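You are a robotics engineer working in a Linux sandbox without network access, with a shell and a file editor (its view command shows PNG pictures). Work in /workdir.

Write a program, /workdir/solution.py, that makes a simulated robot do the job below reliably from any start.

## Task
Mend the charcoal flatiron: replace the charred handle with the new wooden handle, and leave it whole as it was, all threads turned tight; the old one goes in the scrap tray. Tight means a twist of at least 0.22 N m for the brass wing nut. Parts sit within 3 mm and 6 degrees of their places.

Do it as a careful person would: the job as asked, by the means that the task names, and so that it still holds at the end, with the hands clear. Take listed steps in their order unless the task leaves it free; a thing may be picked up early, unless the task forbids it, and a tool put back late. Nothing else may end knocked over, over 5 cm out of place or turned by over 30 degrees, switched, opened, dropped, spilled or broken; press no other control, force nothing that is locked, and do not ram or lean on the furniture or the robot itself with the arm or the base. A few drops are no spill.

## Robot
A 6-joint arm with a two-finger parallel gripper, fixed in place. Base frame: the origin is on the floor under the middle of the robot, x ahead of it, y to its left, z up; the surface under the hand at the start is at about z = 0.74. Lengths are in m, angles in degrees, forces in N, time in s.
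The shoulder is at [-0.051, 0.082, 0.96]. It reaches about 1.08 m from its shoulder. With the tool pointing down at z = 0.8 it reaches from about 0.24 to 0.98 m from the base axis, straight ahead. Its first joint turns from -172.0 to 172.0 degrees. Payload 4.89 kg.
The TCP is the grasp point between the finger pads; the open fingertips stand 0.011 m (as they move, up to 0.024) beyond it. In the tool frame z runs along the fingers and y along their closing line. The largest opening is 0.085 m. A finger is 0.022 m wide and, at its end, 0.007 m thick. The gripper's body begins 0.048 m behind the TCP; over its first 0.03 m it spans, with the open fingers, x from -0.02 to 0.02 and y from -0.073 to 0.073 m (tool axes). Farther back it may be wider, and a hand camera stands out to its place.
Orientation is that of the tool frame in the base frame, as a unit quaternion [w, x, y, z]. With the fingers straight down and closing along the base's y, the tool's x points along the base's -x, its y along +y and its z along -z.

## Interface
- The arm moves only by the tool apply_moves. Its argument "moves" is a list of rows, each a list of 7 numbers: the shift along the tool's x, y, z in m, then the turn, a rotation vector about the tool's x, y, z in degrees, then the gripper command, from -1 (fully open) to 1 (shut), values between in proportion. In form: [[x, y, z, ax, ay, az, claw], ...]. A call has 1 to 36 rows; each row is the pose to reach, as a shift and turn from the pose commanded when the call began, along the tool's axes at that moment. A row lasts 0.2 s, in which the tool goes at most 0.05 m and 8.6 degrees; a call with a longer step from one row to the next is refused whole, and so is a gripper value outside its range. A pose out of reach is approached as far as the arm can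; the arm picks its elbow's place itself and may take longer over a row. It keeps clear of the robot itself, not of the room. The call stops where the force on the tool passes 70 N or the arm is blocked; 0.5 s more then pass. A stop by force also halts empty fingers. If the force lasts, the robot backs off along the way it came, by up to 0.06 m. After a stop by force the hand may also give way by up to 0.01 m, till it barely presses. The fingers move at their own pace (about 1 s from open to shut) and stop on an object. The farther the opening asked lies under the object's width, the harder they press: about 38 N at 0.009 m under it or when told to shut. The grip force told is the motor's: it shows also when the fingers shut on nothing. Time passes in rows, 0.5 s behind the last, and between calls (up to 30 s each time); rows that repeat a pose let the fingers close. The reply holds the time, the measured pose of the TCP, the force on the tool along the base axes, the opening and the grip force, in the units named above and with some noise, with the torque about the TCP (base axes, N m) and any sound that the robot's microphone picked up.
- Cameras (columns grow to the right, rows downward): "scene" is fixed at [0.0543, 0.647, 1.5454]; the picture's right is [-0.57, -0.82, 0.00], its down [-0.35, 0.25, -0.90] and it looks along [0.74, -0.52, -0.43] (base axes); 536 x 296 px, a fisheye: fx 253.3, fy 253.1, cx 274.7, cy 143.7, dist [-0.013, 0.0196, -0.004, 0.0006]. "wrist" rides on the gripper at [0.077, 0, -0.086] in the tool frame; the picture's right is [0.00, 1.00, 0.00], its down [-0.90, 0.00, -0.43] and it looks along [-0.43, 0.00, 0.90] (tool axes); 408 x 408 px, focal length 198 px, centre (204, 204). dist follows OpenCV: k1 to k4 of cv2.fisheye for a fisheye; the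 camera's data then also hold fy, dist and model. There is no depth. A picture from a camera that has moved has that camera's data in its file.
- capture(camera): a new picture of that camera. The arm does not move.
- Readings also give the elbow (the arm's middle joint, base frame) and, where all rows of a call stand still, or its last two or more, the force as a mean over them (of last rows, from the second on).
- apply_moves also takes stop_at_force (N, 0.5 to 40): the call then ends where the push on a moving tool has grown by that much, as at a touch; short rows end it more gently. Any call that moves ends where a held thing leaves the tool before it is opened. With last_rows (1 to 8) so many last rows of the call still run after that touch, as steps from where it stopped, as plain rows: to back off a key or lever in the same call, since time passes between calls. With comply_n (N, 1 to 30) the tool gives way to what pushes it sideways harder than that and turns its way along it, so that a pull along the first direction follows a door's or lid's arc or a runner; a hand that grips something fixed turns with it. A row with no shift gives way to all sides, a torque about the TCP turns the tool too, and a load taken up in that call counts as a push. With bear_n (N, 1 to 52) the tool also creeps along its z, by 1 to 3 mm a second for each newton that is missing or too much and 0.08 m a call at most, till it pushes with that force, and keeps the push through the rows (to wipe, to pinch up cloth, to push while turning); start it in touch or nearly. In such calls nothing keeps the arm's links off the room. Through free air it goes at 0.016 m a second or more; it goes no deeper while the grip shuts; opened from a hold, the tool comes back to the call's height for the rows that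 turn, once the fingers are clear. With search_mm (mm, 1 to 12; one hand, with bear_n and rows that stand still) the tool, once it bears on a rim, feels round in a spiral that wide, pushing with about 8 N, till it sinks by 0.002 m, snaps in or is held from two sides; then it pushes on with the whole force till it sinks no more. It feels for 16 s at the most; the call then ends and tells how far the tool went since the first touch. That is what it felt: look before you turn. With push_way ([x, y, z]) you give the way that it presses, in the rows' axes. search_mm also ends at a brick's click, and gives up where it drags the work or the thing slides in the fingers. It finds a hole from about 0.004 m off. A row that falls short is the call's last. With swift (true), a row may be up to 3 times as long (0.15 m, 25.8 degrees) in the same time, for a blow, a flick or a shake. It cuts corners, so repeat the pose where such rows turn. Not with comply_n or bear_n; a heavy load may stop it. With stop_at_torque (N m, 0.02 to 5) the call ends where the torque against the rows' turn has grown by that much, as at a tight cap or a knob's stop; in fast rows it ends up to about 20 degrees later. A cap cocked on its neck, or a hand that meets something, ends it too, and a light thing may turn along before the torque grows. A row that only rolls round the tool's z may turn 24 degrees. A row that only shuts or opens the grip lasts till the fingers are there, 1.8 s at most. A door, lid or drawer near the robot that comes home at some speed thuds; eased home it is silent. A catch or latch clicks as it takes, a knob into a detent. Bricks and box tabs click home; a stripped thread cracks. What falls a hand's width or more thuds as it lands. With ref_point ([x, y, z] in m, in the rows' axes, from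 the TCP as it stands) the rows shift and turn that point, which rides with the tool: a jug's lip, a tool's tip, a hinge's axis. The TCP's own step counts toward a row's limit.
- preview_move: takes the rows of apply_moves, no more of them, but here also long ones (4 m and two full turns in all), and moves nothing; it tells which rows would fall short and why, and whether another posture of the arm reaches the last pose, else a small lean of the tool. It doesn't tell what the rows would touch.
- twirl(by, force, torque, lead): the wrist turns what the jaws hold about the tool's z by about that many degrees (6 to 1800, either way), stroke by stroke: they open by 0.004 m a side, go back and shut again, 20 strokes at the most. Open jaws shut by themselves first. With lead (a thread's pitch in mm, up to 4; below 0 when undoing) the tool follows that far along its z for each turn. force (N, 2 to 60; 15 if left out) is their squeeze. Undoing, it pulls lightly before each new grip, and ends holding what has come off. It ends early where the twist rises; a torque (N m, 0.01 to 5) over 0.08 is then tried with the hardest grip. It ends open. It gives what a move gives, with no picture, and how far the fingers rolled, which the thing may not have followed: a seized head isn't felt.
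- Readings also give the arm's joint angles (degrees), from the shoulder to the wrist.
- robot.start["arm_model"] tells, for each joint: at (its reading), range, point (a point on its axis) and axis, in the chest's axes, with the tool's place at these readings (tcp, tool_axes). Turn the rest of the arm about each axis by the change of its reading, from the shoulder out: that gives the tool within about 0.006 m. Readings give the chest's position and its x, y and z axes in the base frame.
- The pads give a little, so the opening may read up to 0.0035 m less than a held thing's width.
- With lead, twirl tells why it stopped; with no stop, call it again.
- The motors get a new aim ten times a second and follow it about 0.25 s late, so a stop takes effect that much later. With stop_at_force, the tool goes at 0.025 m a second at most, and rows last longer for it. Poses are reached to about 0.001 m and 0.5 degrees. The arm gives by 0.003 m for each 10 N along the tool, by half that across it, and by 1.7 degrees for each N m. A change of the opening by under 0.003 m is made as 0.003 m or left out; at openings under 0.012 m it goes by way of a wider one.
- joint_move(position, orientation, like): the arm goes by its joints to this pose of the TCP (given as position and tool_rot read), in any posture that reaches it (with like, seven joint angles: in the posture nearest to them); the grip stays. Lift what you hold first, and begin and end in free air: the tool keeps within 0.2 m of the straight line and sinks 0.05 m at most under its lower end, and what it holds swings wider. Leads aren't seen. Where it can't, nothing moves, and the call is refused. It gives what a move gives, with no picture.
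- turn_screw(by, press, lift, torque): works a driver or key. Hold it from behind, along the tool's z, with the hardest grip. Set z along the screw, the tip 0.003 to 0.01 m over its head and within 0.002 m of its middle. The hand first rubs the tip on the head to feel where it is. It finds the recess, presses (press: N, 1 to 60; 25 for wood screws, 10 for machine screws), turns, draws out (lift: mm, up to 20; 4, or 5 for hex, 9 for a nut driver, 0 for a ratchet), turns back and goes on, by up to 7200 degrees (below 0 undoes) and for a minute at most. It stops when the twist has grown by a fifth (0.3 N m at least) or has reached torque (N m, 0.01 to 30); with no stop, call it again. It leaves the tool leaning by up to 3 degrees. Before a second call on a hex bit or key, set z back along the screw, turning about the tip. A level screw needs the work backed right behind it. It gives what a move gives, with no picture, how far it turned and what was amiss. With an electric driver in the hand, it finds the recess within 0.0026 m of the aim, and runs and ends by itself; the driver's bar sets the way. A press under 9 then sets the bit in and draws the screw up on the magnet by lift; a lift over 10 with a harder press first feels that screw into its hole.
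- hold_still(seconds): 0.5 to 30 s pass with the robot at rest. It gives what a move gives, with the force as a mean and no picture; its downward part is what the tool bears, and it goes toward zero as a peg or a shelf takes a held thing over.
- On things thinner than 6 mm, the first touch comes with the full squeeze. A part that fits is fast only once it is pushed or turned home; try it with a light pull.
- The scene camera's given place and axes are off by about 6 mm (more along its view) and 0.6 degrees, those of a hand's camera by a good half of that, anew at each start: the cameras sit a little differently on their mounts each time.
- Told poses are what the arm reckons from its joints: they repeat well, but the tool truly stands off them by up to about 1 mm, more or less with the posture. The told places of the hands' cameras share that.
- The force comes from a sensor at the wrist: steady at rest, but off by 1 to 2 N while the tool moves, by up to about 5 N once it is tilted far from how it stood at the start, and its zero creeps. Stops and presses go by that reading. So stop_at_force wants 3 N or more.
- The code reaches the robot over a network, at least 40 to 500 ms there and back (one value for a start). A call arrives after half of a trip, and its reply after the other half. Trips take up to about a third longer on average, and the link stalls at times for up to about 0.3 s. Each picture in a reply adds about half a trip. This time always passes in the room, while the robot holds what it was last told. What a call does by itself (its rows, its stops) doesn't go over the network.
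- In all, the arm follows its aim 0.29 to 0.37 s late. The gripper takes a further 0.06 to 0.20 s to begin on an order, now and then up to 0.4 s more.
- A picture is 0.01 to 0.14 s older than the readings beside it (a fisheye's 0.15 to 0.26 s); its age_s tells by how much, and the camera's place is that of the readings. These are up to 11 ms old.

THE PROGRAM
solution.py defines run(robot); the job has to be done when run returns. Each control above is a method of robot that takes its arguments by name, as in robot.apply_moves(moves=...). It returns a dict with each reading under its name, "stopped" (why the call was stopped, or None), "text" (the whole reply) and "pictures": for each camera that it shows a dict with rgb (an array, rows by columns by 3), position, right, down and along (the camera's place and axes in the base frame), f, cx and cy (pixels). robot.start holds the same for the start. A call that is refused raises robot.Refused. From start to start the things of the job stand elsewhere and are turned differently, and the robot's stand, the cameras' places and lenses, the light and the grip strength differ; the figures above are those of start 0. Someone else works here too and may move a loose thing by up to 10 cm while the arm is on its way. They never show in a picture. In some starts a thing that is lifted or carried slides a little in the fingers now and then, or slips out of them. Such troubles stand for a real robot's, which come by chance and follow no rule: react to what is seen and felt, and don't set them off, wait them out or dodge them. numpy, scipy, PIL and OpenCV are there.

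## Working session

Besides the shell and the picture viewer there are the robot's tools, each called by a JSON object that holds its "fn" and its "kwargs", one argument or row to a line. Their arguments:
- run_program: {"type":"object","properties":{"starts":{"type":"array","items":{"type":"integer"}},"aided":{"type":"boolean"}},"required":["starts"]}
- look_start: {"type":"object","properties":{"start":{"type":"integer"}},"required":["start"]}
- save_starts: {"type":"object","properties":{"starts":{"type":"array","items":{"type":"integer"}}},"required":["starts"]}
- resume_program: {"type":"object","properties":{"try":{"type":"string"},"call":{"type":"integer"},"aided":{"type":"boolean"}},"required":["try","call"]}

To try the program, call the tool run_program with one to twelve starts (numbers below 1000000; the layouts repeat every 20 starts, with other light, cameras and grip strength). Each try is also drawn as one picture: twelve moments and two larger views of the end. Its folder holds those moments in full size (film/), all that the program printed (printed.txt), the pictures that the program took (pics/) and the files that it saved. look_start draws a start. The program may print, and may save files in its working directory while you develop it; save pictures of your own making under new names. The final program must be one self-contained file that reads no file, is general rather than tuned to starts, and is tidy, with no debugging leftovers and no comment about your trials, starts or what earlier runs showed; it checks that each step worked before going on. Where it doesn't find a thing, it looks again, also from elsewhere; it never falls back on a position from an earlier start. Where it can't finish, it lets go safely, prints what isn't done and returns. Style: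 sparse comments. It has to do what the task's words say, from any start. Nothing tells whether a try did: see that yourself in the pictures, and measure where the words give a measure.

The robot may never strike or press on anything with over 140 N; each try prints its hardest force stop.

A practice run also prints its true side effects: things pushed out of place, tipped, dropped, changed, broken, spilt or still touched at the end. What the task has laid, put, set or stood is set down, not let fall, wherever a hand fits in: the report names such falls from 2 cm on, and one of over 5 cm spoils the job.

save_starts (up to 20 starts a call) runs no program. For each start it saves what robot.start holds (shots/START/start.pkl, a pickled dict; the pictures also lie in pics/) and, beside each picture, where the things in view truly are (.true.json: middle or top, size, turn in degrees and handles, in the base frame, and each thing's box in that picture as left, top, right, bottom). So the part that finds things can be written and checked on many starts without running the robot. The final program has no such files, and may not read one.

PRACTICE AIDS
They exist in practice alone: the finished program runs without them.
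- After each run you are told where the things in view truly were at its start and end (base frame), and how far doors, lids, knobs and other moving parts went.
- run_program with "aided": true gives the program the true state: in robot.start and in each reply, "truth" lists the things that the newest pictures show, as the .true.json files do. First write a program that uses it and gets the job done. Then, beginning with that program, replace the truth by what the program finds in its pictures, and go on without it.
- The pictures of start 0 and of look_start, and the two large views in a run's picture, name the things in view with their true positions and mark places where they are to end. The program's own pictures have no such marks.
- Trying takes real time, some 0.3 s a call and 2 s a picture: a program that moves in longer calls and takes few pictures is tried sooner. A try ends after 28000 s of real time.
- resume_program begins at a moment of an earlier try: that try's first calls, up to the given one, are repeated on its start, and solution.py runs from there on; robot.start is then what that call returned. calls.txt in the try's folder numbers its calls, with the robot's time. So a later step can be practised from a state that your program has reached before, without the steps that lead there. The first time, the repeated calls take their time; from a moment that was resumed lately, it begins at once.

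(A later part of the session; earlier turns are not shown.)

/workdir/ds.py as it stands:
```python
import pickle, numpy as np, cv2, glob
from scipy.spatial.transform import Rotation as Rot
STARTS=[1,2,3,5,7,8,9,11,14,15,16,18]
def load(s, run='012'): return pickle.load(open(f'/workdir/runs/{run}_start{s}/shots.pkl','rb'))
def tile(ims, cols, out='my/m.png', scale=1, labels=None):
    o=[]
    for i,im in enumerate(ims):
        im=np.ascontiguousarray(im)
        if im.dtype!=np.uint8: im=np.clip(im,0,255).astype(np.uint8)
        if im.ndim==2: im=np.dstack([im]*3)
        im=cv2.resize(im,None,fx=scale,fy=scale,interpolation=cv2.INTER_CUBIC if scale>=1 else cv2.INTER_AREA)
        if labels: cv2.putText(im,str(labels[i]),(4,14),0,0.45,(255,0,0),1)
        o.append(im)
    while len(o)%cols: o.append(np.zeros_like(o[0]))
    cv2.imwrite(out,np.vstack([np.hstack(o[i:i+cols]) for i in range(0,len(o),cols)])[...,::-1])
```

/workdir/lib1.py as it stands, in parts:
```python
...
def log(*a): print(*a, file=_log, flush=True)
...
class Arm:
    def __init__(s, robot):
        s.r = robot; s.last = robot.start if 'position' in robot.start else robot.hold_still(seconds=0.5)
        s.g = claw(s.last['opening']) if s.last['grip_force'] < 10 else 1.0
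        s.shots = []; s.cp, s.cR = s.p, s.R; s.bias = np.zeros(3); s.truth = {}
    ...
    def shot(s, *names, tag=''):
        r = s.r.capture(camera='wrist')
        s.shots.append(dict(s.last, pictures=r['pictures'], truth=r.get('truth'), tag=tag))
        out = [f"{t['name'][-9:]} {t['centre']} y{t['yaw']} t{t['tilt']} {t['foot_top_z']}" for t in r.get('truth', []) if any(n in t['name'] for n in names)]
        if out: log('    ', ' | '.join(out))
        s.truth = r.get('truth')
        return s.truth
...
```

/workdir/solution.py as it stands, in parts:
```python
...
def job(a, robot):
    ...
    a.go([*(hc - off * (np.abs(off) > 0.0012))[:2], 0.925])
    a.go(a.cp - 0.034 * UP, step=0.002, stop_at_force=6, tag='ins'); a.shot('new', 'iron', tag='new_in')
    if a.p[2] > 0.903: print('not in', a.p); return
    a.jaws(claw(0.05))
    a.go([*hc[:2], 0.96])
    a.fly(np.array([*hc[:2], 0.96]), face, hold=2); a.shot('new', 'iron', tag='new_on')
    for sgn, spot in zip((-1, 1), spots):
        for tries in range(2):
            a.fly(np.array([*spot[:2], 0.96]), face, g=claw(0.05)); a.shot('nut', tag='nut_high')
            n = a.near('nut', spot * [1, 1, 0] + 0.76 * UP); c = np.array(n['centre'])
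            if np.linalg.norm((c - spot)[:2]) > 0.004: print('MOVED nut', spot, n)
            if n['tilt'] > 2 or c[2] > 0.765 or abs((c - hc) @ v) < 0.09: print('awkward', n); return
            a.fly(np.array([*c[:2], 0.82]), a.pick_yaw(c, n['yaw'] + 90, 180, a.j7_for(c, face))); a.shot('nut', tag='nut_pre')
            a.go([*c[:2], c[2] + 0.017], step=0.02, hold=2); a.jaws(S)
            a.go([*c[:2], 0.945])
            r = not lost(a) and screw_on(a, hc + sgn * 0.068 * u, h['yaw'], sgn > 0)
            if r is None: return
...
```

View /workdir/my/m.png

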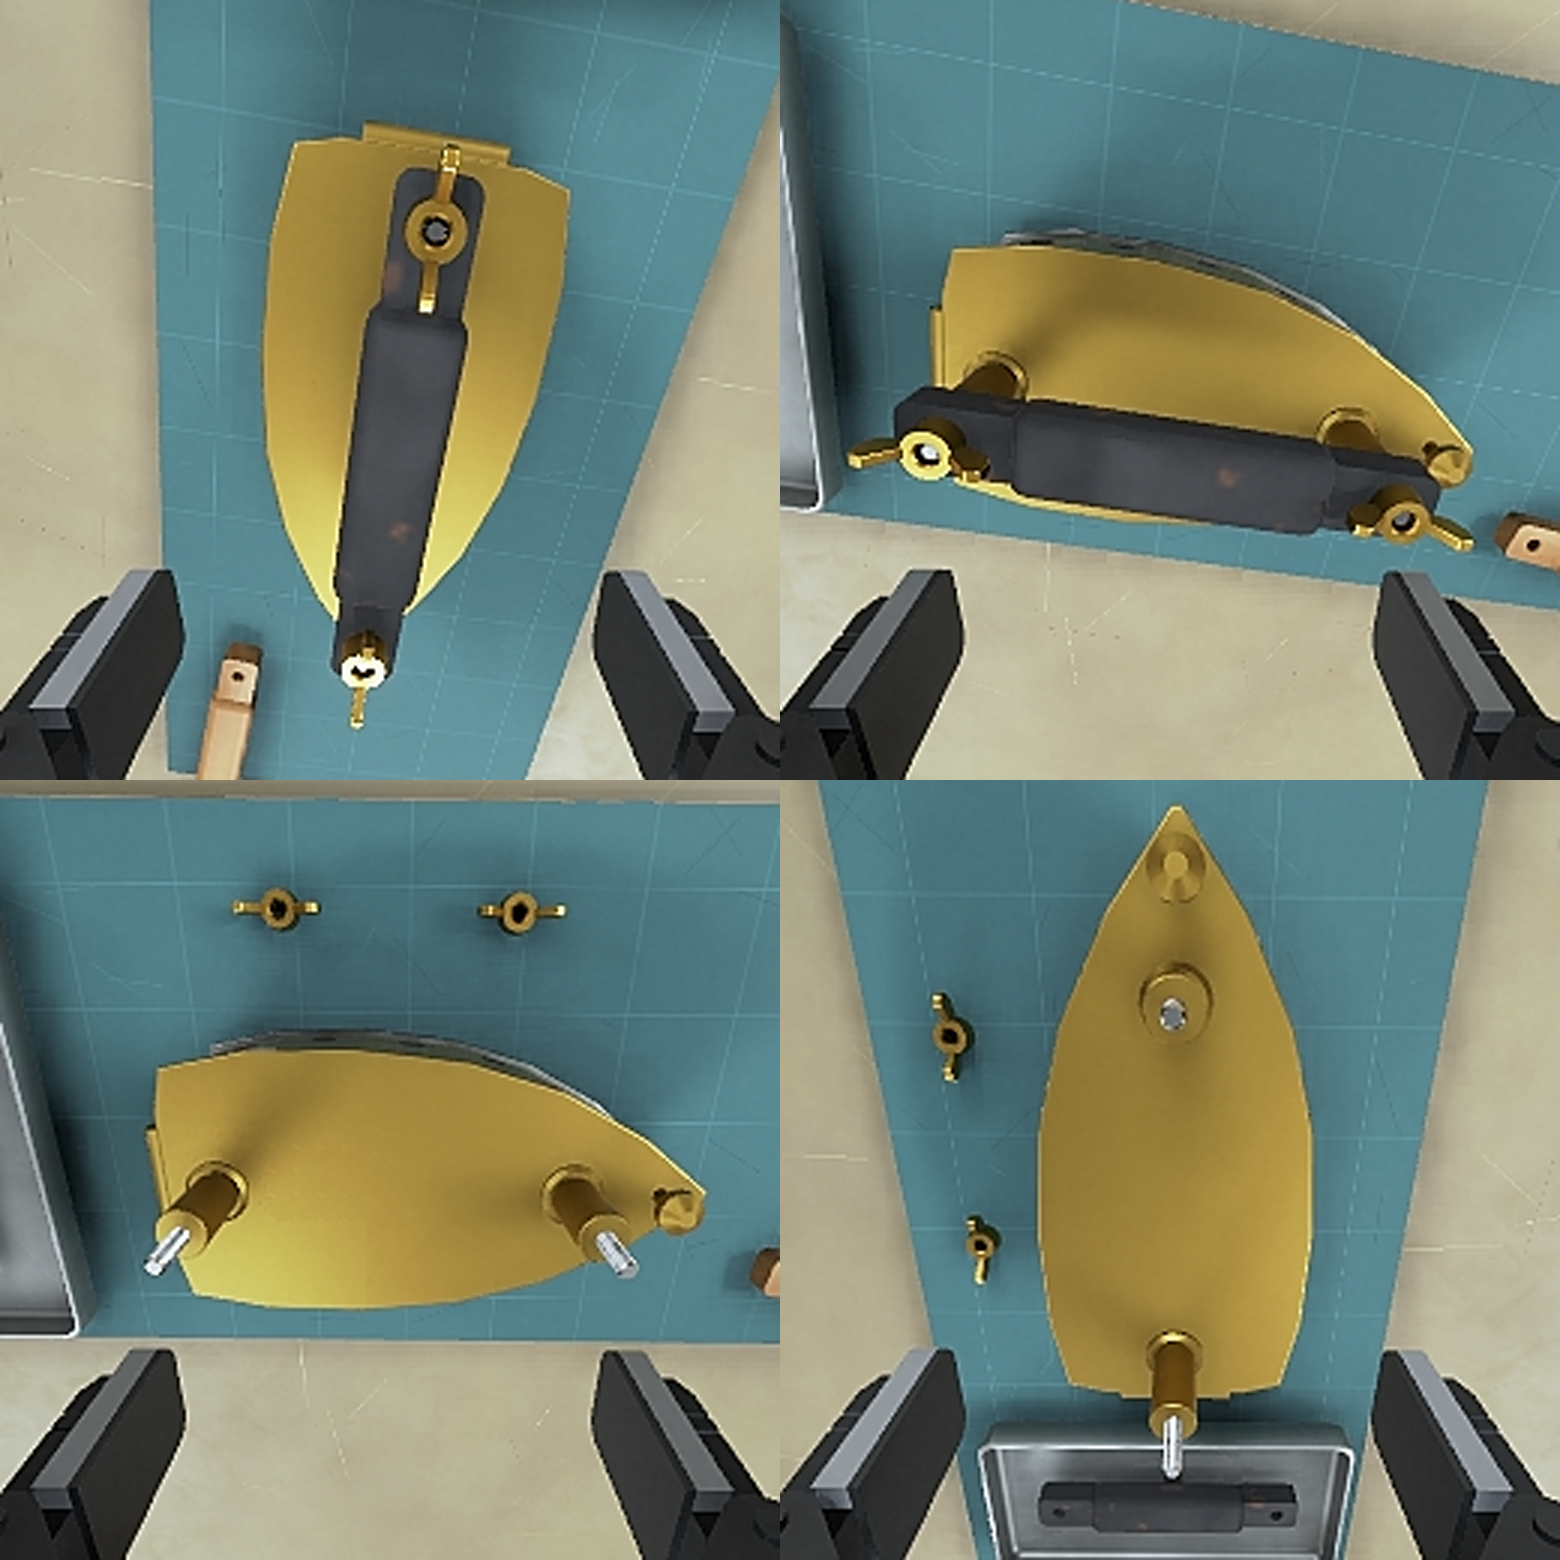

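```bash
cd /workdir && cat > vis0.py <<'E'
import numpy as np, cv2
from scipy.spatial.transform import Rotation
from scipy.optimize import least_squares
def turn(v): return cv2.Rodrigues(np.radians(np.array(v, float)))[0]
def spin(a): return turn([0, 0, a])
class View:
    def __init__(s, pic, mount):
        s.rgb = pic['rgb'].astype(np.float32); s.mount = mount
        s.axes = np.column_stack([pic['right'], pic['down'], pic['along']]); s.place = np.array(pic['position'])
        s.f, s.c = pic['f'], np.array([pic['cx'], pic['cy']])
    def frame(s):
        return s.axes @ turn(s.mount[3:]), s.place + s.axes @ s.mount[:3] / 1000
    def project(s, pts):
        R, o = s.frame(); q = (pts - o) @ R
        return s.c + s.f * q[:, :2] / np.maximum(q[:, 2:], 0.005)
    def cast(s, px, z):
        R, o = s.frame(); d = np.column_stack([(px - s.c) / s.f, np.ones(len(px))]) @ R.T
        return o + d * ((z - o[2]) / d[:, 2:])
    def sample(s, px):
        px = px.astype(np.float32)
        return cv2.remap(s.rgb, px[..., 0], px[..., 1], cv2.INTER_LINEAR, borderMode=cv2.BORDER_REPLICATE)
def fill(hulls, shape):
    m = np.zeros(shape, np.uint8)
    for h in hulls: cv2.fillConvexPoly(m, np.round(np.clip(h, -2e4, 2e4) * 16).astype(np.int32), 1, shift=4)
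    return m
def hull(px): return cv2.convexHull(px.astype(np.float32), returnPoints=False)[:, 0]
def inside(px, poly, grow=0.0):
    e = np.roll(poly, -1, 0) - poly; n = e[:, ::-1] * [1, -1] / (np.linalg.norm(e, axis=1)[:, None] + 1e-9)
    return (px @ n.T - np.sum(n * poly, 1)).max(1) < grow
def outline(view, parts, R, p, screens=(), gap=3.0):
    flat = [view.project(v @ R.T + p) for v in parts]; ids = [hull(f) for f in flat]
    polys = [f[i] for f, i in zip(flat, ids)]
    P, N = [], []
    for k, (v, i, poly) in enumerate(zip(parts, ids, polys)):
        ring = np.vstack([v[i], v[i[:1]]]); e = np.roll(poly, -1, 0) - poly; L = np.linalg.norm(e, axis=1) + 1e-9
        cum = np.r_[0, np.cumsum(L)]; s = np.arange(gap / 2, cum[-1], gap)[:3000]
        j = np.searchsorted(cum, s) - 1; t = ((s - cum[j]) / L[j])[:, None]
        pts = ring[j] * (1 - t) + ring[j + 1] * t; n = e[j, ::-1] * [1, -1] / L[j, None]
        px = view.project(pts @ R.T + p)
        ok = np.all((px > 4) & (px < np.array(view.rgb.shape[1::-1]) - 5), 1)
        for m, other in enumerate(polys):
            if m != k: ok &= ~inside(px + 1.5 * n, other)
        for other in screens: ok &= ~inside(px, other, 3)
        P.append(pts[ok]); N.append(n[ok])
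    return np.vstack(P), np.vstack(N)
def edges(view, px, n, hue, reach):
    s = np.arange(-reach - 1, reach + 1.01, 0.5); t = n[:, ::-1] * [1, -1]
    prof = sum(view.sample(px[:, None] + s[:, None] * n[:, None] + k * t[:, None]) for k in (-1, 0, 1)) @ np.float32(hue) / 3
    drop = prof[:, :-4] + prof[:, 1:-3] - prof[:, 3:-1] - prof[:, 4:]; s = s[2:-2]
    i = np.clip(np.argmax(drop * (1 - 0.3 * (s / reach) ** 2), 1), 1, len(s) - 2); r = np.arange(len(px))
    a, b, c = drop[r, i - 1], drop[r, i], drop[r, i + 1]
    off = s[i] + 0.5 * np.clip(0.5 * (a - c) / np.minimum(a - 2 * b + c, -1e-3), -1, 1)
    return px + off[:, None] * n, b
def box(x0, x1, y, z0, z1): return np.array([[a, b, c] for a in (x0, x1) for b in (-y, y) for c in (z0, z1)]) / 1000
E
cat > cal0.py <<'E'
from ds import *; from vis0 import *
import sys
BOARD=[box(-320,320,130,0,0)]
def tr(sh,name): return [t for t in sh['truth'] if name in t['name']]
out={}
for s in STARTS:
    S=load(s); mount=np.zeros(6)
    b=tr(S[0],'teal')[0]; R=spin(b['yaw']); p=np.array([*b['centre'][:2],0.752])
    V=[View(sh['pictures']['wrist'],mount) for sh in S if sh['position'][2]>0.945 and sh['tag'] in ('over','cal','bare','new_on','done','nut_high')]
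    c0=np.zeros(2)
    for reach in (8,4,2.5):
        obs=[]
        for v in V:
            P,N=outline(v,BOARD,R,p,gap=4); px=v.project(P@R.T+p)
            ok=px[:,1]<228; P,N,px=P[ok],N[ok],px[ok]
            q,w=edges(v,px,N,(-1,0.3,0.7),reach); ok=w>0.5*np.percentile(w,75)
            obs.append((v,P[ok],N[ok],q[ok]))
        def res(x):
            mount[:]=x[:6]
            return np.concatenate([np.sum((v.project((P*[1+x[8]/320,1+x[9]/130,1])@R.T+p+[x[6]/1000,x[7]/1000,0])+x[10]-q)*N,1) for v,P,N,q in obs])
        r=least_squares(res,np.r_[mount,0,0,0,0,0],loss='cauchy',f_scale=0.3); res(r.x)
    print(s,len(V),np.round(r.x,2),'med',np.round(np.median(abs(r.fun)),3),len(r.fun)); out[s]=r.x
pickle.dump(out,open('my/cal0.pkl','wb'))
E
time python3 cal0.py
```

```text
1 12 [-3.6   2.13 -6.21 -0.24  0.2   0.08  0.66  0.31 -0.7  -0.99 -0.42] med 0.09 1540
2 12 [ 2.47  1.43 -0.7  -0.01  0.05 -0.32 -0.46 -0.51 -1.39 -1.3  -0.45] med 0.084 1575
3 12 [-0.34 -0.38  2.38  0.14  0.27 -0.14 -0.1  -0.95 -1.34 -1.36 -0.54] med 0.093 1544
5 12 [ 2.49  1.59  5.65 -0.28 -0.05 -0.03  0.75  1.11 -1.18 -1.33 -0.36] med 0.102 1559
7 12 [-1.2  -2.5   5.55 -0.21 -0.14 -0.22  1.76 -0.28 -1.06 -1.23 -0.72] med 0.089 1487
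8 7 [ 0.63  1.16  4.51 -0.06 -0.06 -0.34 -0.87 -0.88 -3.1  -2.25 -0.19] med 0.08 903
9 12 [-2.09 -1.42 -1.26 -0.03  0.23  0.36  0.75  0.54 -1.68 -1.47 -0.58] med 0.124 1564
11 12 [ 0.56  1.86 -6.88  0.19  0.13  0.04  0.4  -0.2  -1.53 -1.58 -0.39] med 0.102 1571
14 12 [-1.53 -4.6   5.06 -0.26  0.38  0.12  1.25 -1.28 -1.57 -1.61 -1.04] med 0.129 1499
15 12 [ 1.83 -0.37  2.3  -0.24  0.14  0.08 -0.56 -0.89 -1.51 -1.51 -0.67] med 0.09 1548
16 12 [ 0.8  -3.83 -2.83  0.03 -0.26  0.12 -0.77  1.41 -0.95 -1.13 -0.57] med 0.109 1511
18 12 [ 1.45 -0.03 -5.65  0.12  0.18 -0.05  0.25  0.35 -4.78 -2.92  0.76] med 0.108 1543
real	0m3.548s
user	0m6.313s
sys	0m0.286s
```

```bash
cd /workdir && sed -i "s/np.array(\[pic\['cx'\], pic\['cy'\]\])/np.array([pic['cx'], pic['cy']]) - 0.5/" vis0.py && sed -i "s/box(-320,320,130,0,0)/box(-318.6,318.6,128.6,0,0)/; s/(P\*\[1+x\[8\]\/320,1+x\[9\]\/130,1\])/P/; s/+x\[10\]-q/-q/; s/mount,0,0,0,0,0\]/mount,0,0]/" cal0.py && python3 cal0.py && cat > lid0.py <<'E'
from ds import *; from vis0 import *
cal=pickle.load(open('my/cal0.pkl','rb'))
def tr(sh,name): return [t for t in sh['truth'] if name in t['name']]
def ortho(v,c,yaw,z,xr,yr,res):
    X,Y=np.meshgrid(np.arange(*xr,res),np.arange(*yr,res)); P=np.c_[X.ravel(),Y.ravel(),0*X.ravel()]/1000@spin(yaw).T+[c[0],c[1],z]
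    return v.sample(v.project(P).reshape(*X.shape,2))
if __name__=='__main__':
  ims=[]
  for z in (0.824,0.828,0.832):
    acc=[]
    for s in (2,3,5,11):
        S=load(s); h=np.array(tr(S[0],'charred')[0]['centre']); i=np.array(tr(S[0],'iron')[0]['centre']); d=i-h
        yaw=np.degrees(np.arctan2(d[1],d[0])); yaw=round(yaw/90)*90
        for sh in S:
            if sh['tag'] in('bare','cal'):
                v=View(sh['pictures']['wrist'],cal[s][:6]); acc.append(ortho(v,h[:2]+cal[s][6:8]/1000,yaw,z,(-110,130),(-65,65),0.25))
    ims.append(np.median(acc,0))
  tile(ims,1)
E
python3 lid0.py
```

```text
1 12 [-3.57  2.   -5.3  -0.23  0.18  0.07  0.67  0.36] med 0.094 1545
2 12 [ 2.3   1.38 -0.54 -0.01  0.06 -0.31 -0.52 -0.5 ] med 0.078 1583
3 12 [-0.25 -0.29  2.47  0.15  0.26 -0.14 -0.08 -0.95] med 0.094 1553
5 12 [ 2.39  1.48  5.87 -0.26 -0.07 -0.03  0.76  1.11] med 0.107 1565
7 12 [-0.98 -2.29  5.84 -0.22 -0.12 -0.22  1.89 -0.28] med 0.095 1502
8 7 [ 0.28  1.58  2.74  0.03 -0.06 -0.33 -0.84 -0.75] med 0.076 910
9 12 [-2.11 -1.38 -1.49 -0.05  0.25  0.36  0.7   0.54] med 0.119 1571
11 12 [ 0.59  1.8  -7.16  0.2   0.11  0.03  0.46 -0.19] med 0.109 1576
14 12 [-0.27 -3.45  3.93 -0.25  0.34  0.11  2.25 -1.43] med 0.155 1569
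15 12 [ 1.86 -0.07  2.03 -0.23  0.18  0.09 -0.55 -0.87] med 0.086 1556
16 12 [ 0.88 -3.71 -2.27  0.04 -0.26  0.12 -0.81  1.41] med 0.11 1516
18 12 [ 0.82 -1.85 -9.44  0.1   0.06 -0.08 -0.09  0.78] med 0.112 1582
```

View /workdir/my/m.png

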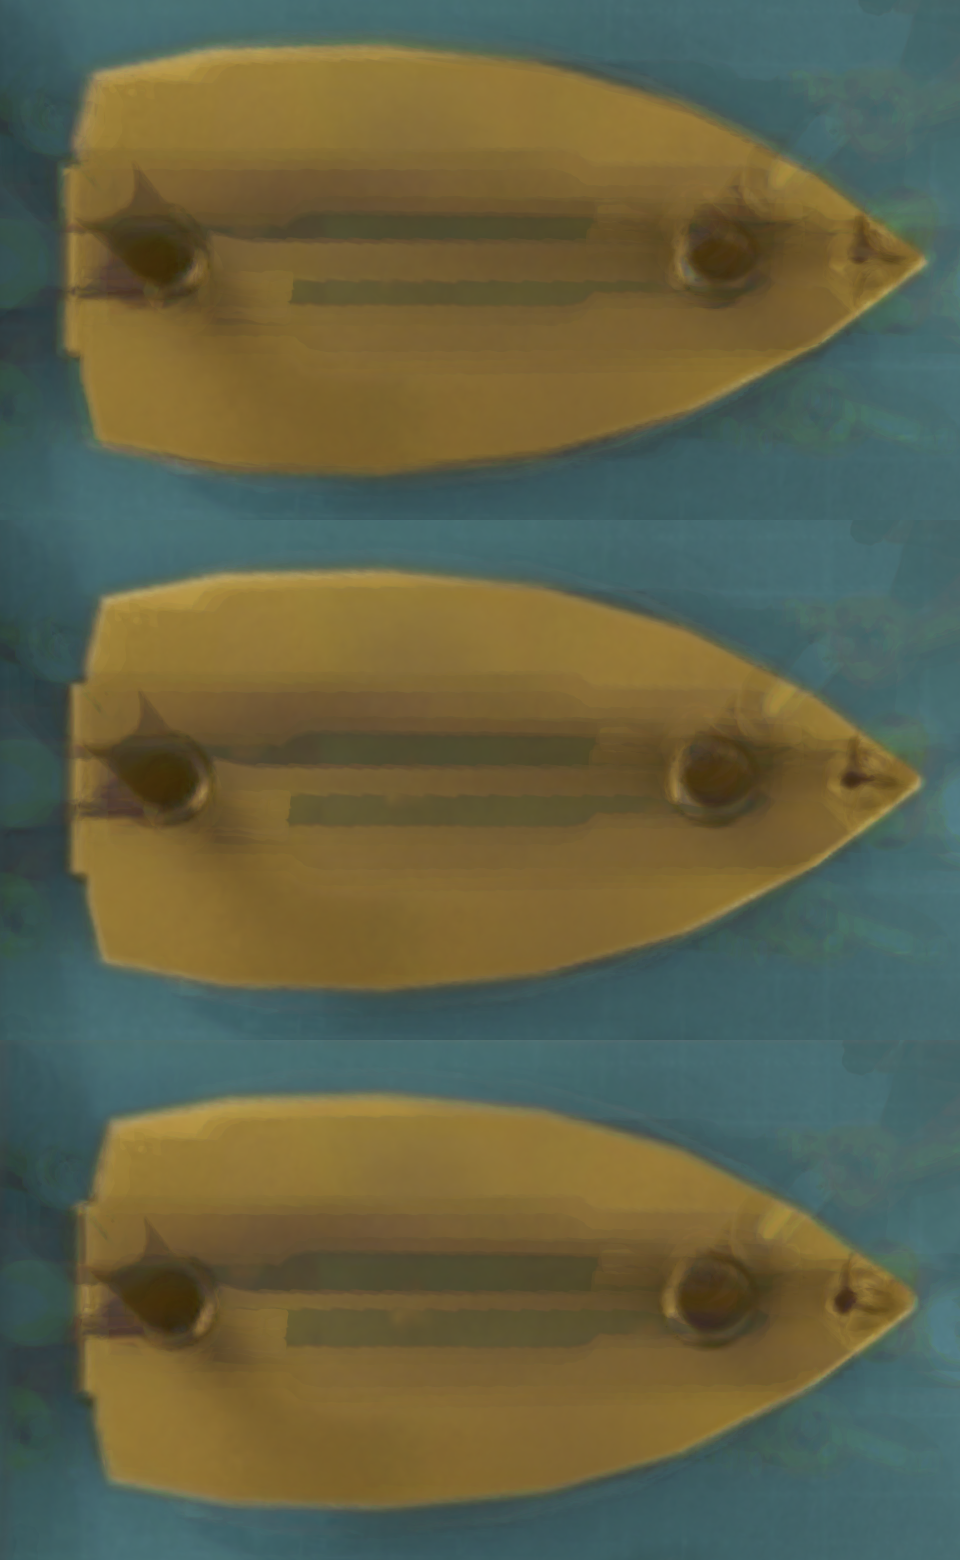

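```bash
cd /workdir && python3 -c "
from ds import *
S=load(2)
ims=[S[i]['pictures']['wrist']['rgb'][r:r+130,139:269] for i,r in ((5,150),(6,150),(8,170),(9,170),(10,130),(28,130),(29,170),(30,150),(32,130))]
tile(ims,3,scale=4,labels=[5,6,8,9,10,28,29,30,32])
"
```

```text
(no output)
```

View /workdir/my/m.png

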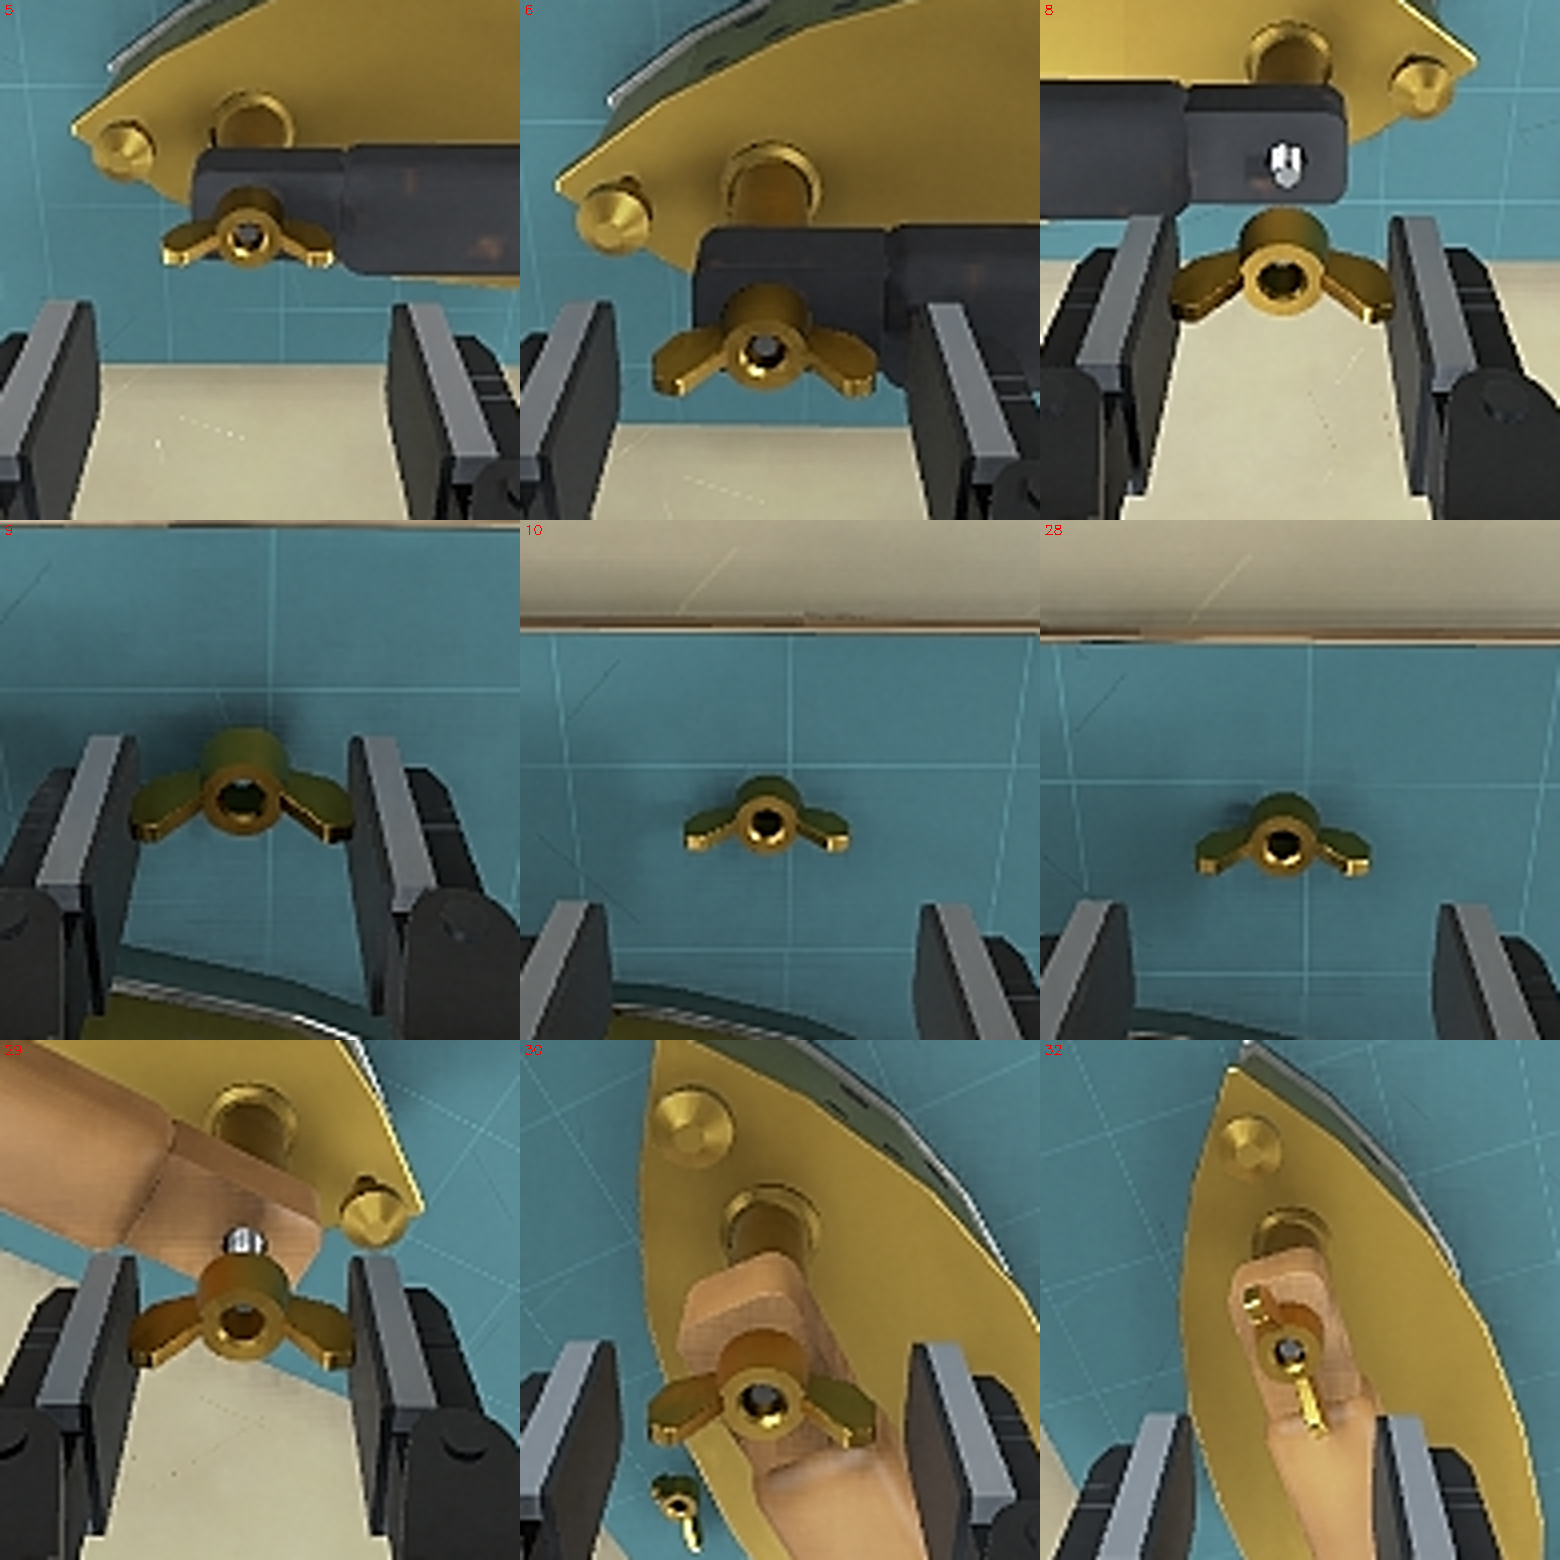

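```bash
cd /workdir && python3 -c "
from ds import *
S=load(2); T=load(14); U=load(8)
ims=[s['pictures']['wrist']['rgb'][60:320,74:334] for s in (S[21],S[22],S[23],S[24],S[25],S[17],T[24],U[-2],U[-1])]
tile(ims,3,scale=2)
"
```

```text
(no output)
```

View /workdir/my/m.png

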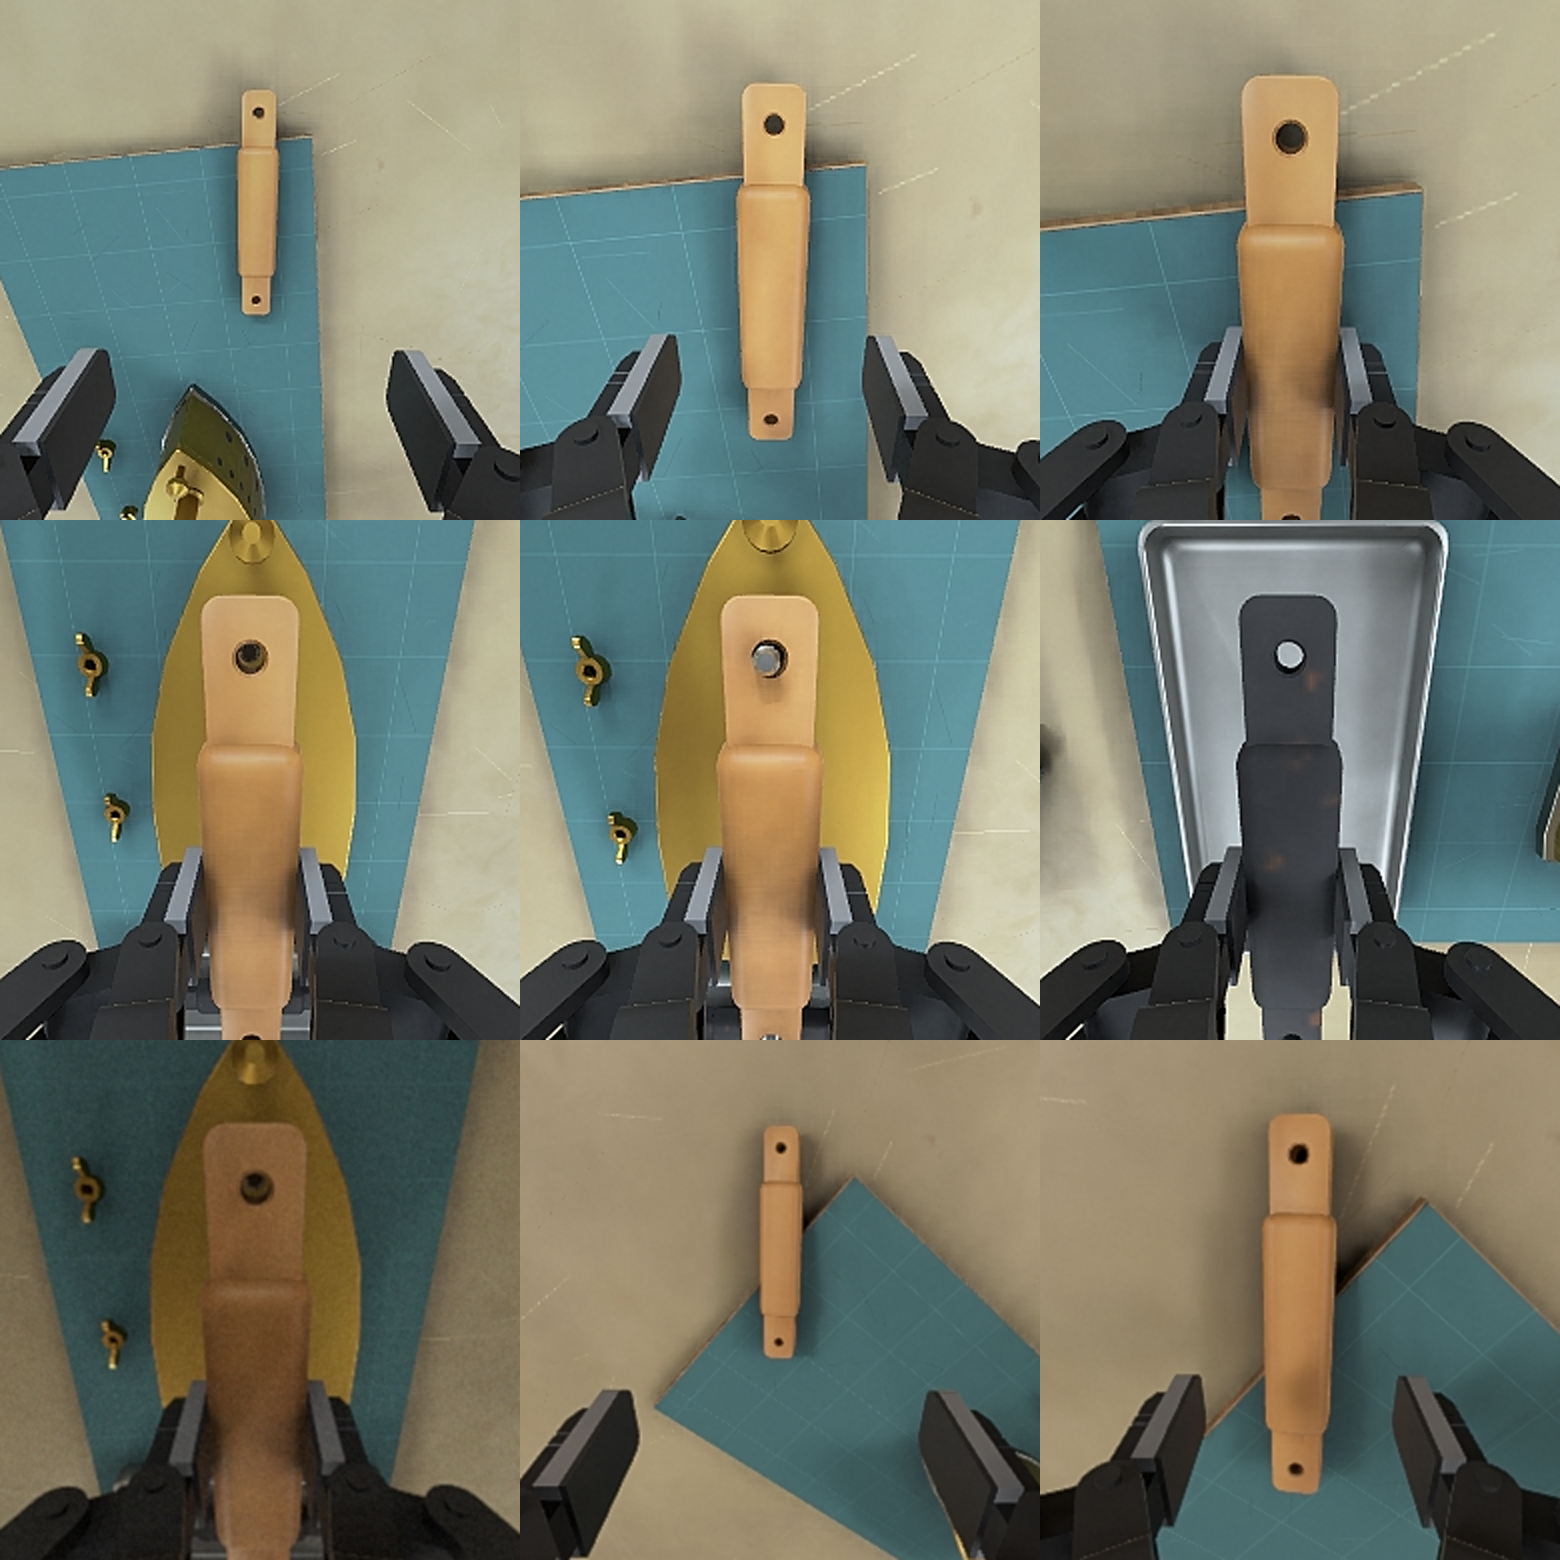

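```bash
cd /workdir && cat >> vis0.py <<'E'
def prism(half, z0, z1): return np.array([[x, s * y, z] for x, y in half for s in (-1, 1) for z in (z0, z1)]) / 1000
def ring(r, z, x=0, n=16): a = np.arange(n) * 2 * np.pi / n; return np.c_[x + r * np.cos(a), r * np.sin(a), np.full(n, z)] / 1000
def hull_dist(q, poly):
    e = np.roll(poly, -1, 0) - poly; n = e[:, ::-1] * [1, -1] / (np.linalg.norm(e, axis=1)[:, None] + 1e-9)
    return (q @ n.T - np.sum(n * poly, 1)).max(1)
def polys(view, parts, R, p):
    out = []
    for v in parts:
        f = view.project(v @ R.T + p); out.append(f[hull(f)])
    return out
def union_dist(q, ps): return np.min([hull_dist(q, p) for p in ps], 0)
def draw(view, parts, R, p, im, k, col=(255,0,0), off=(0,0)):
    for poly in polys(view, parts, R, p):
        cv2.polylines(im, [np.round(((poly - off + 0.5) * k - 0.5) * 16).astype(np.int32)], True, col, 1, cv2.LINE_AA, 4)
E
cat > shape_lid.py <<'E'
from ds import *; from vis0 import *
from scipy.sparse import lil_matrix
cal=pickle.load(open('my/cal0.pkl','rb'))
def tr(sh,name): return [t for t in sh['truth'] if name in t['name']]
xs=[-88.5,-83,-54,-14,26,62,95,119]
sh0=np.array([-88.5,-83,119, 24,45,51,52,47.5,37,20.5,1.5, -45,-42, -91,-43,24, 318.6,128.6])
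def lid(s):
    X=[s[0],s[1],-54,-14,26,62,95,s[2]]
    return [prism(zip(X,s[3:11]),s[11],s[12]), np.array([[s[13]+2.5+2.5*np.cos(a),y,s[14]+2.5*np.sin(a)] for a in np.arange(8)*np.pi/4 for y in(-s[15],s[15])])/1000]
def board(s): return [box(-s[16],s[16],s[17],0,0)]
SCR=[box(-87,87,15,0,36)]; POST=[np.vstack([ring(9,-42,x),ring(9,0,x),ring(4,23,x)]) for x in (-68,68)]+[np.vstack([ring(3,-42,103),ring(9,-22,103),ring(9,-28,103)])]
runs=[]
for s in STARTS:
    S=load(s); h=np.array(tr(S[0],'charred')[0]['centre']); i=np.array(tr(S[0],'iron')[0]['centre']); d=i-h
    yaw=round(np.degrees(np.arctan2(d[1],d[0]))/90)*90; b=tr(S[0],'teal')[0]
    m=cal[s][:6].copy()
    runs.append(dict(s=s,m=m,V=[View(sh['pictures']['wrist'],m) for sh in S[:6]],h=np.array([*h[:2],0.872]),yaw=yaw,b=np.array([*b['centre'][:2],0.752]),by=b['yaw'],x=np.r_[m,cal[s][6:8],0,cal[s][6:8],0]))
shape=sh0.copy()
def poses(r,x): return (spin(r['yaw']+x[8]),r['h']+[x[6]/1000,x[7]/1000,0]),(spin(r['by']+x[11]),r['b']+[x[9]/1000,x[10]/1000,0])
for reach in (4,3,2,2):
    for r in runs:
        r['m'][:]=r['x'][:6]; (R,p),(Rb,pb)=poses(r,r['x']); r['obs']=[]
        for v in r['V']:
            P,N=outline(v,lid(shape),R,p,polys(v,SCR+POST,R,p),gap=2.5); px=v.project(P@R.T+p)
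            q,w=edges(v,px,N,(0.5,0.5,-1),reach); q=q[(w>0.4*np.percentile(w,75))&(px[:,1]<228)]
            P,N=outline(v,board(shape),Rb,pb,polys(v,lid(shape)+SCR,R,p),gap=5); px=v.project(P@Rb.T+pb)
            qb,w=edges(v,px,N,(-1,0.3,0.7),reach); qb=qb[(w>0.5*np.percentile(w,75))&(px[:,1]<228)]
            r['obs'].append((v,q,qb))
    def rres(r,x,shape):
        r['m'][:]=x[:6]; (R,p),(Rb,pb)=poses(r,x); L,B=lid(shape),board(shape)
        return np.concatenate([np.r_[union_dist(q,polys(v,L,R,p)),union_dist(qb,polys(v,B,Rb,pb))] for v,q,qb in r['obs']]+[x[6:8]*0.3])
    for it in range(4):
        n=len(shape); H=np.zeros((n+12*len(runs),)*2); g=np.zeros(len(H)); med=[]
        for k,r in enumerate(runs):
            f=rres(r,r['x'],shape); J=np.column_stack([(rres(r,r['x'],shape+0.02*e)-f)/0.02 for e in np.eye(n)]+[(rres(r,r['x']+0.02*e,shape)-f)/0.02 for e in np.eye(12)])
            w=1/(1+(f/0.3)**2); w[-2:]=1; idx=np.r_[np.arange(n),n+12*k+np.arange(12)]
            H[np.ix_(idx,idx)]+=J.T@(J*w[:,None]); g[idx]+=J.T@(f*w); med.append(np.median(abs(f)))
        d=-np.linalg.solve(H+0.05*np.eye(len(H)),g); shape+=d[:n]
        for k,r in enumerate(runs): r['x']+=d[n+12*k:n+12*k+12]
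    print(np.round(shape,2),np.round(np.mean(med),3))
for r in runs: print(r['s'],np.round(r['x'],2))
print('mean',np.round(np.mean([r['x'] for r in runs],0),2))
print('along',[np.round(spin(r['yaw'])[:2,0]@(r['x'][6:8]-r['x'][9:11]),2) for r in runs])
pickle.dump({r['s']:r['x'] for r in runs},open('my/cal1.pkl','wb'))
E
time python3 shape_lid.py
```

```text
[-88.38 -83.69 120.1   25.57  45.43  51.3   52.36  48.36  38.01  20.75
   1.61 -45.13 -43.56 -92.97 -46.67  23.49 318.16 128.33] 0.095
[-87.81 -83.59 120.12  28.33  45.44  51.3   52.37  48.36  38.01  20.77
   1.57 -45.16 -43.6  -92.93 -46.66  23.46 318.12 128.31] 0.093
[-87.63 -83.56 120.11  29.51  45.46  51.3   52.37  48.36  38.    20.75
   1.53 -45.15 -43.58 -92.96 -46.64  23.47 318.14 128.31] 0.093
[-87.6  -83.54 120.11  29.7   45.46  51.3   52.37  48.36  38.    20.75
   1.54 -45.15 -43.6  -92.95 -46.65  23.46 318.13 128.31] 0.093
1 [-4.18  1.74 -4.68 -0.24  0.31 -0.01  0.92  0.26  0.27  1.21  0.46  0.12]
2 [ 2.38  0.58 -0.01 -0.12  0.05 -0.32 -0.11 -0.52  0.1  -0.36 -0.42  0.  ]
3 [-0.65 -0.59  3.    0.11  0.32 -0.19  0.31 -0.88  0.26 -0.06 -0.87  0.09]
5 [ 2.39  1.15  6.5  -0.28 -0.09  0.    0.86  0.91  0.1   1.02  1.16 -0.01]
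7 [-0.55 -3.04  6.33 -0.33 -0.2  -0.21  1.57 -0.3   0.1   2.3  -0.24 -0.03]
8 [ 0.19  1.71  3.41  0.07 -0.04 -0.36 -0.83 -0.58  0.22 -0.87 -0.73  0.03]
9 [-1.62 -1.41 -0.83 -0.02  0.13  0.44  0.94  0.5   0.06  1.32  0.47 -0.11]
11 [ 0.31  1.56 -6.59  0.18  0.16 -0.07  0.87 -0.28  0.29  0.63 -0.14  0.12]
14 [ 0.02 -3.03  4.77 -0.17  0.28  0.12  1.96 -1.47  0.11  2.55 -1.46 -0.  ]
15 [ 1.35  0.31  2.82 -0.15  0.21  0.26 -0.6  -0.34 -0.03 -0.58 -0.25 -0.15]
16 [ 0.25 -3.7  -1.63  0.06 -0.17  0.1  -0.62  1.71  0.12 -0.82  1.6   0.06]
18 [ 0.66 -2.44 -8.78  0.02  0.11 -0.21 -0.11  0.72  0.26  0.14  0.81  0.13]
mean [ 0.05 -0.6   0.36 -0.07  0.09 -0.04  0.43 -0.02  0.15  0.54  0.03  0.02]
along [np.float64(0.29), np.float64(-0.26), np.float64(-0.37), np.float64(0.15), np.float64(0.73), np.float64(-0.14), np.float64(0.38), np.float64(-0.24), np.float64(0.59), np.float64(0.09), np.float64(-0.11), np.float64(0.24)]
real	0m7.579s
user	0m14.095s
sys	0m0.215s
```

```bash
cd /workdir && cat > studs.py <<'E'
from ds import *; from vis0 import *; import re
cal=pickle.load(open('my/cal1.pkl','rb'))
def tr(sh,name): return [t for t in sh['truth'] if name in t['name']]
def felt(s):
    out=[]; cur=[]
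    for l in open(f'runs/012_start{s}/log.txt'):
        m=re.match(r'st(\d+) +t\d+ p\[(.*?)\] e\[(.*?)\] y(\S+) F\[(.*?)\]',l)
        if m:
            if int(m[1])==0: cur=[]; out.append(cur)
            if 2<int(m[1])<12: cur.append(np.r_[np.fromstring(m[2],sep=' ')[:2],np.fromstring(m[5],sep=' ')[:2]])
    return [np.mean(c,0) for c in out]
if __name__=='__main__':
  for s in STARTS:
    S=load(s); h=np.array(tr(S[0],'charred')[0]['centre'])[:2]*1000; u=spin(tr(S[0],'charred')[0]['yaw'])[:2,0]
    f=felt(s)
    print(s,'vis',np.round(cal[s][6:8],1),'felt',[np.round(c[:2]-h-sg*68*u,1).tolist() for c,sg in zip(f,(-1,1,-1,1))],'F',[np.round(c[2:],1).tolist() for c in f[:2]])
E
python3 studs.py
```

```text
1 vis [0.9 0.3] felt [[-0.2, -0.1], [-0.2, -0.1], [-0.1, 0.2], [-0.0, -0.1]] F [[-0.2, 0.3], [-0.2, 0.3]]
2 vis [-0.1 -0.5] felt [[0.3, -0.2], [0.3, -0.1], [0.1, 0.0], [0.2, -0.2]] F [[-0.0, -0.6], [-0.2, -0.2]]
3 vis [ 0.3 -0.9] felt [[0.2, -0.1], [0.3, -0.1], [0.1, -0.1], [0.3, -0.3]] F [[-0.2, -0.5], [-0.4, -0.4]]
5 vis [0.9 0.9] felt [[-0.2, 0.3], [-0.1, 0.4], [-0.1, 0.2], [-0.1, 0.0]] F [[-0.4, -0.5], [-0.1, 0.1]]
7 vis [ 1.6 -0.3] felt [[0.1, 0.2], [0.0, 0.1], [0.1, -0.1], [-0.0, 0.2]] F [[-0.5, -0.2], [-0.1, -0.1]]
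8 vis [-0.8 -0.6] felt [[0.0, -0.1], [-0.2, -0.0]] F [[-0.1, -0.1], [-0.1, -0.2]]
9 vis [0.9 0.5] felt [[0.1, 0.0], [0.1, -0.0], [0.2, -0.1], [0.3, -0.1]] F [[0.1, 0.2], [-0.2, -0.3]]
11 vis [ 0.9 -0.3] felt [[-0.0, -0.1], [-0.1, 0.0], [-0.2, 0.0], [-0.1, -0.2]] F [[0.3, -0.1], [0.2, -0.4]]
14 vis [ 2.  -1.5] felt [[0.6, -0.2], [0.3, -0.2], [0.2, 0.0], [0.4, -0.3]] F [[-0.1, -0.6], [0.0, -0.2]]
15 vis [-0.6 -0.3] felt [[0.0, -0.2], [0.0, -0.2], [-0.2, -0.3], [0.2, -0.0]] F [[-0.1, -0.1], [-0.0, 0.2]]
16 vis [-0.6  1.7] felt [[0.0, 0.0], [-0.0, 0.1], [-0.2, -0.0], [0.1, -0.2]] F [[-0.5, -0.1], [-0.2, 0.0]]
18 vis [-0.1  0.7] felt [[0.3, 0.2], [0.2, 0.4], [0.0, 0.1], [0.2, -0.2]] F [[0.1, -0.5], [-0.1, -0.1]]
```

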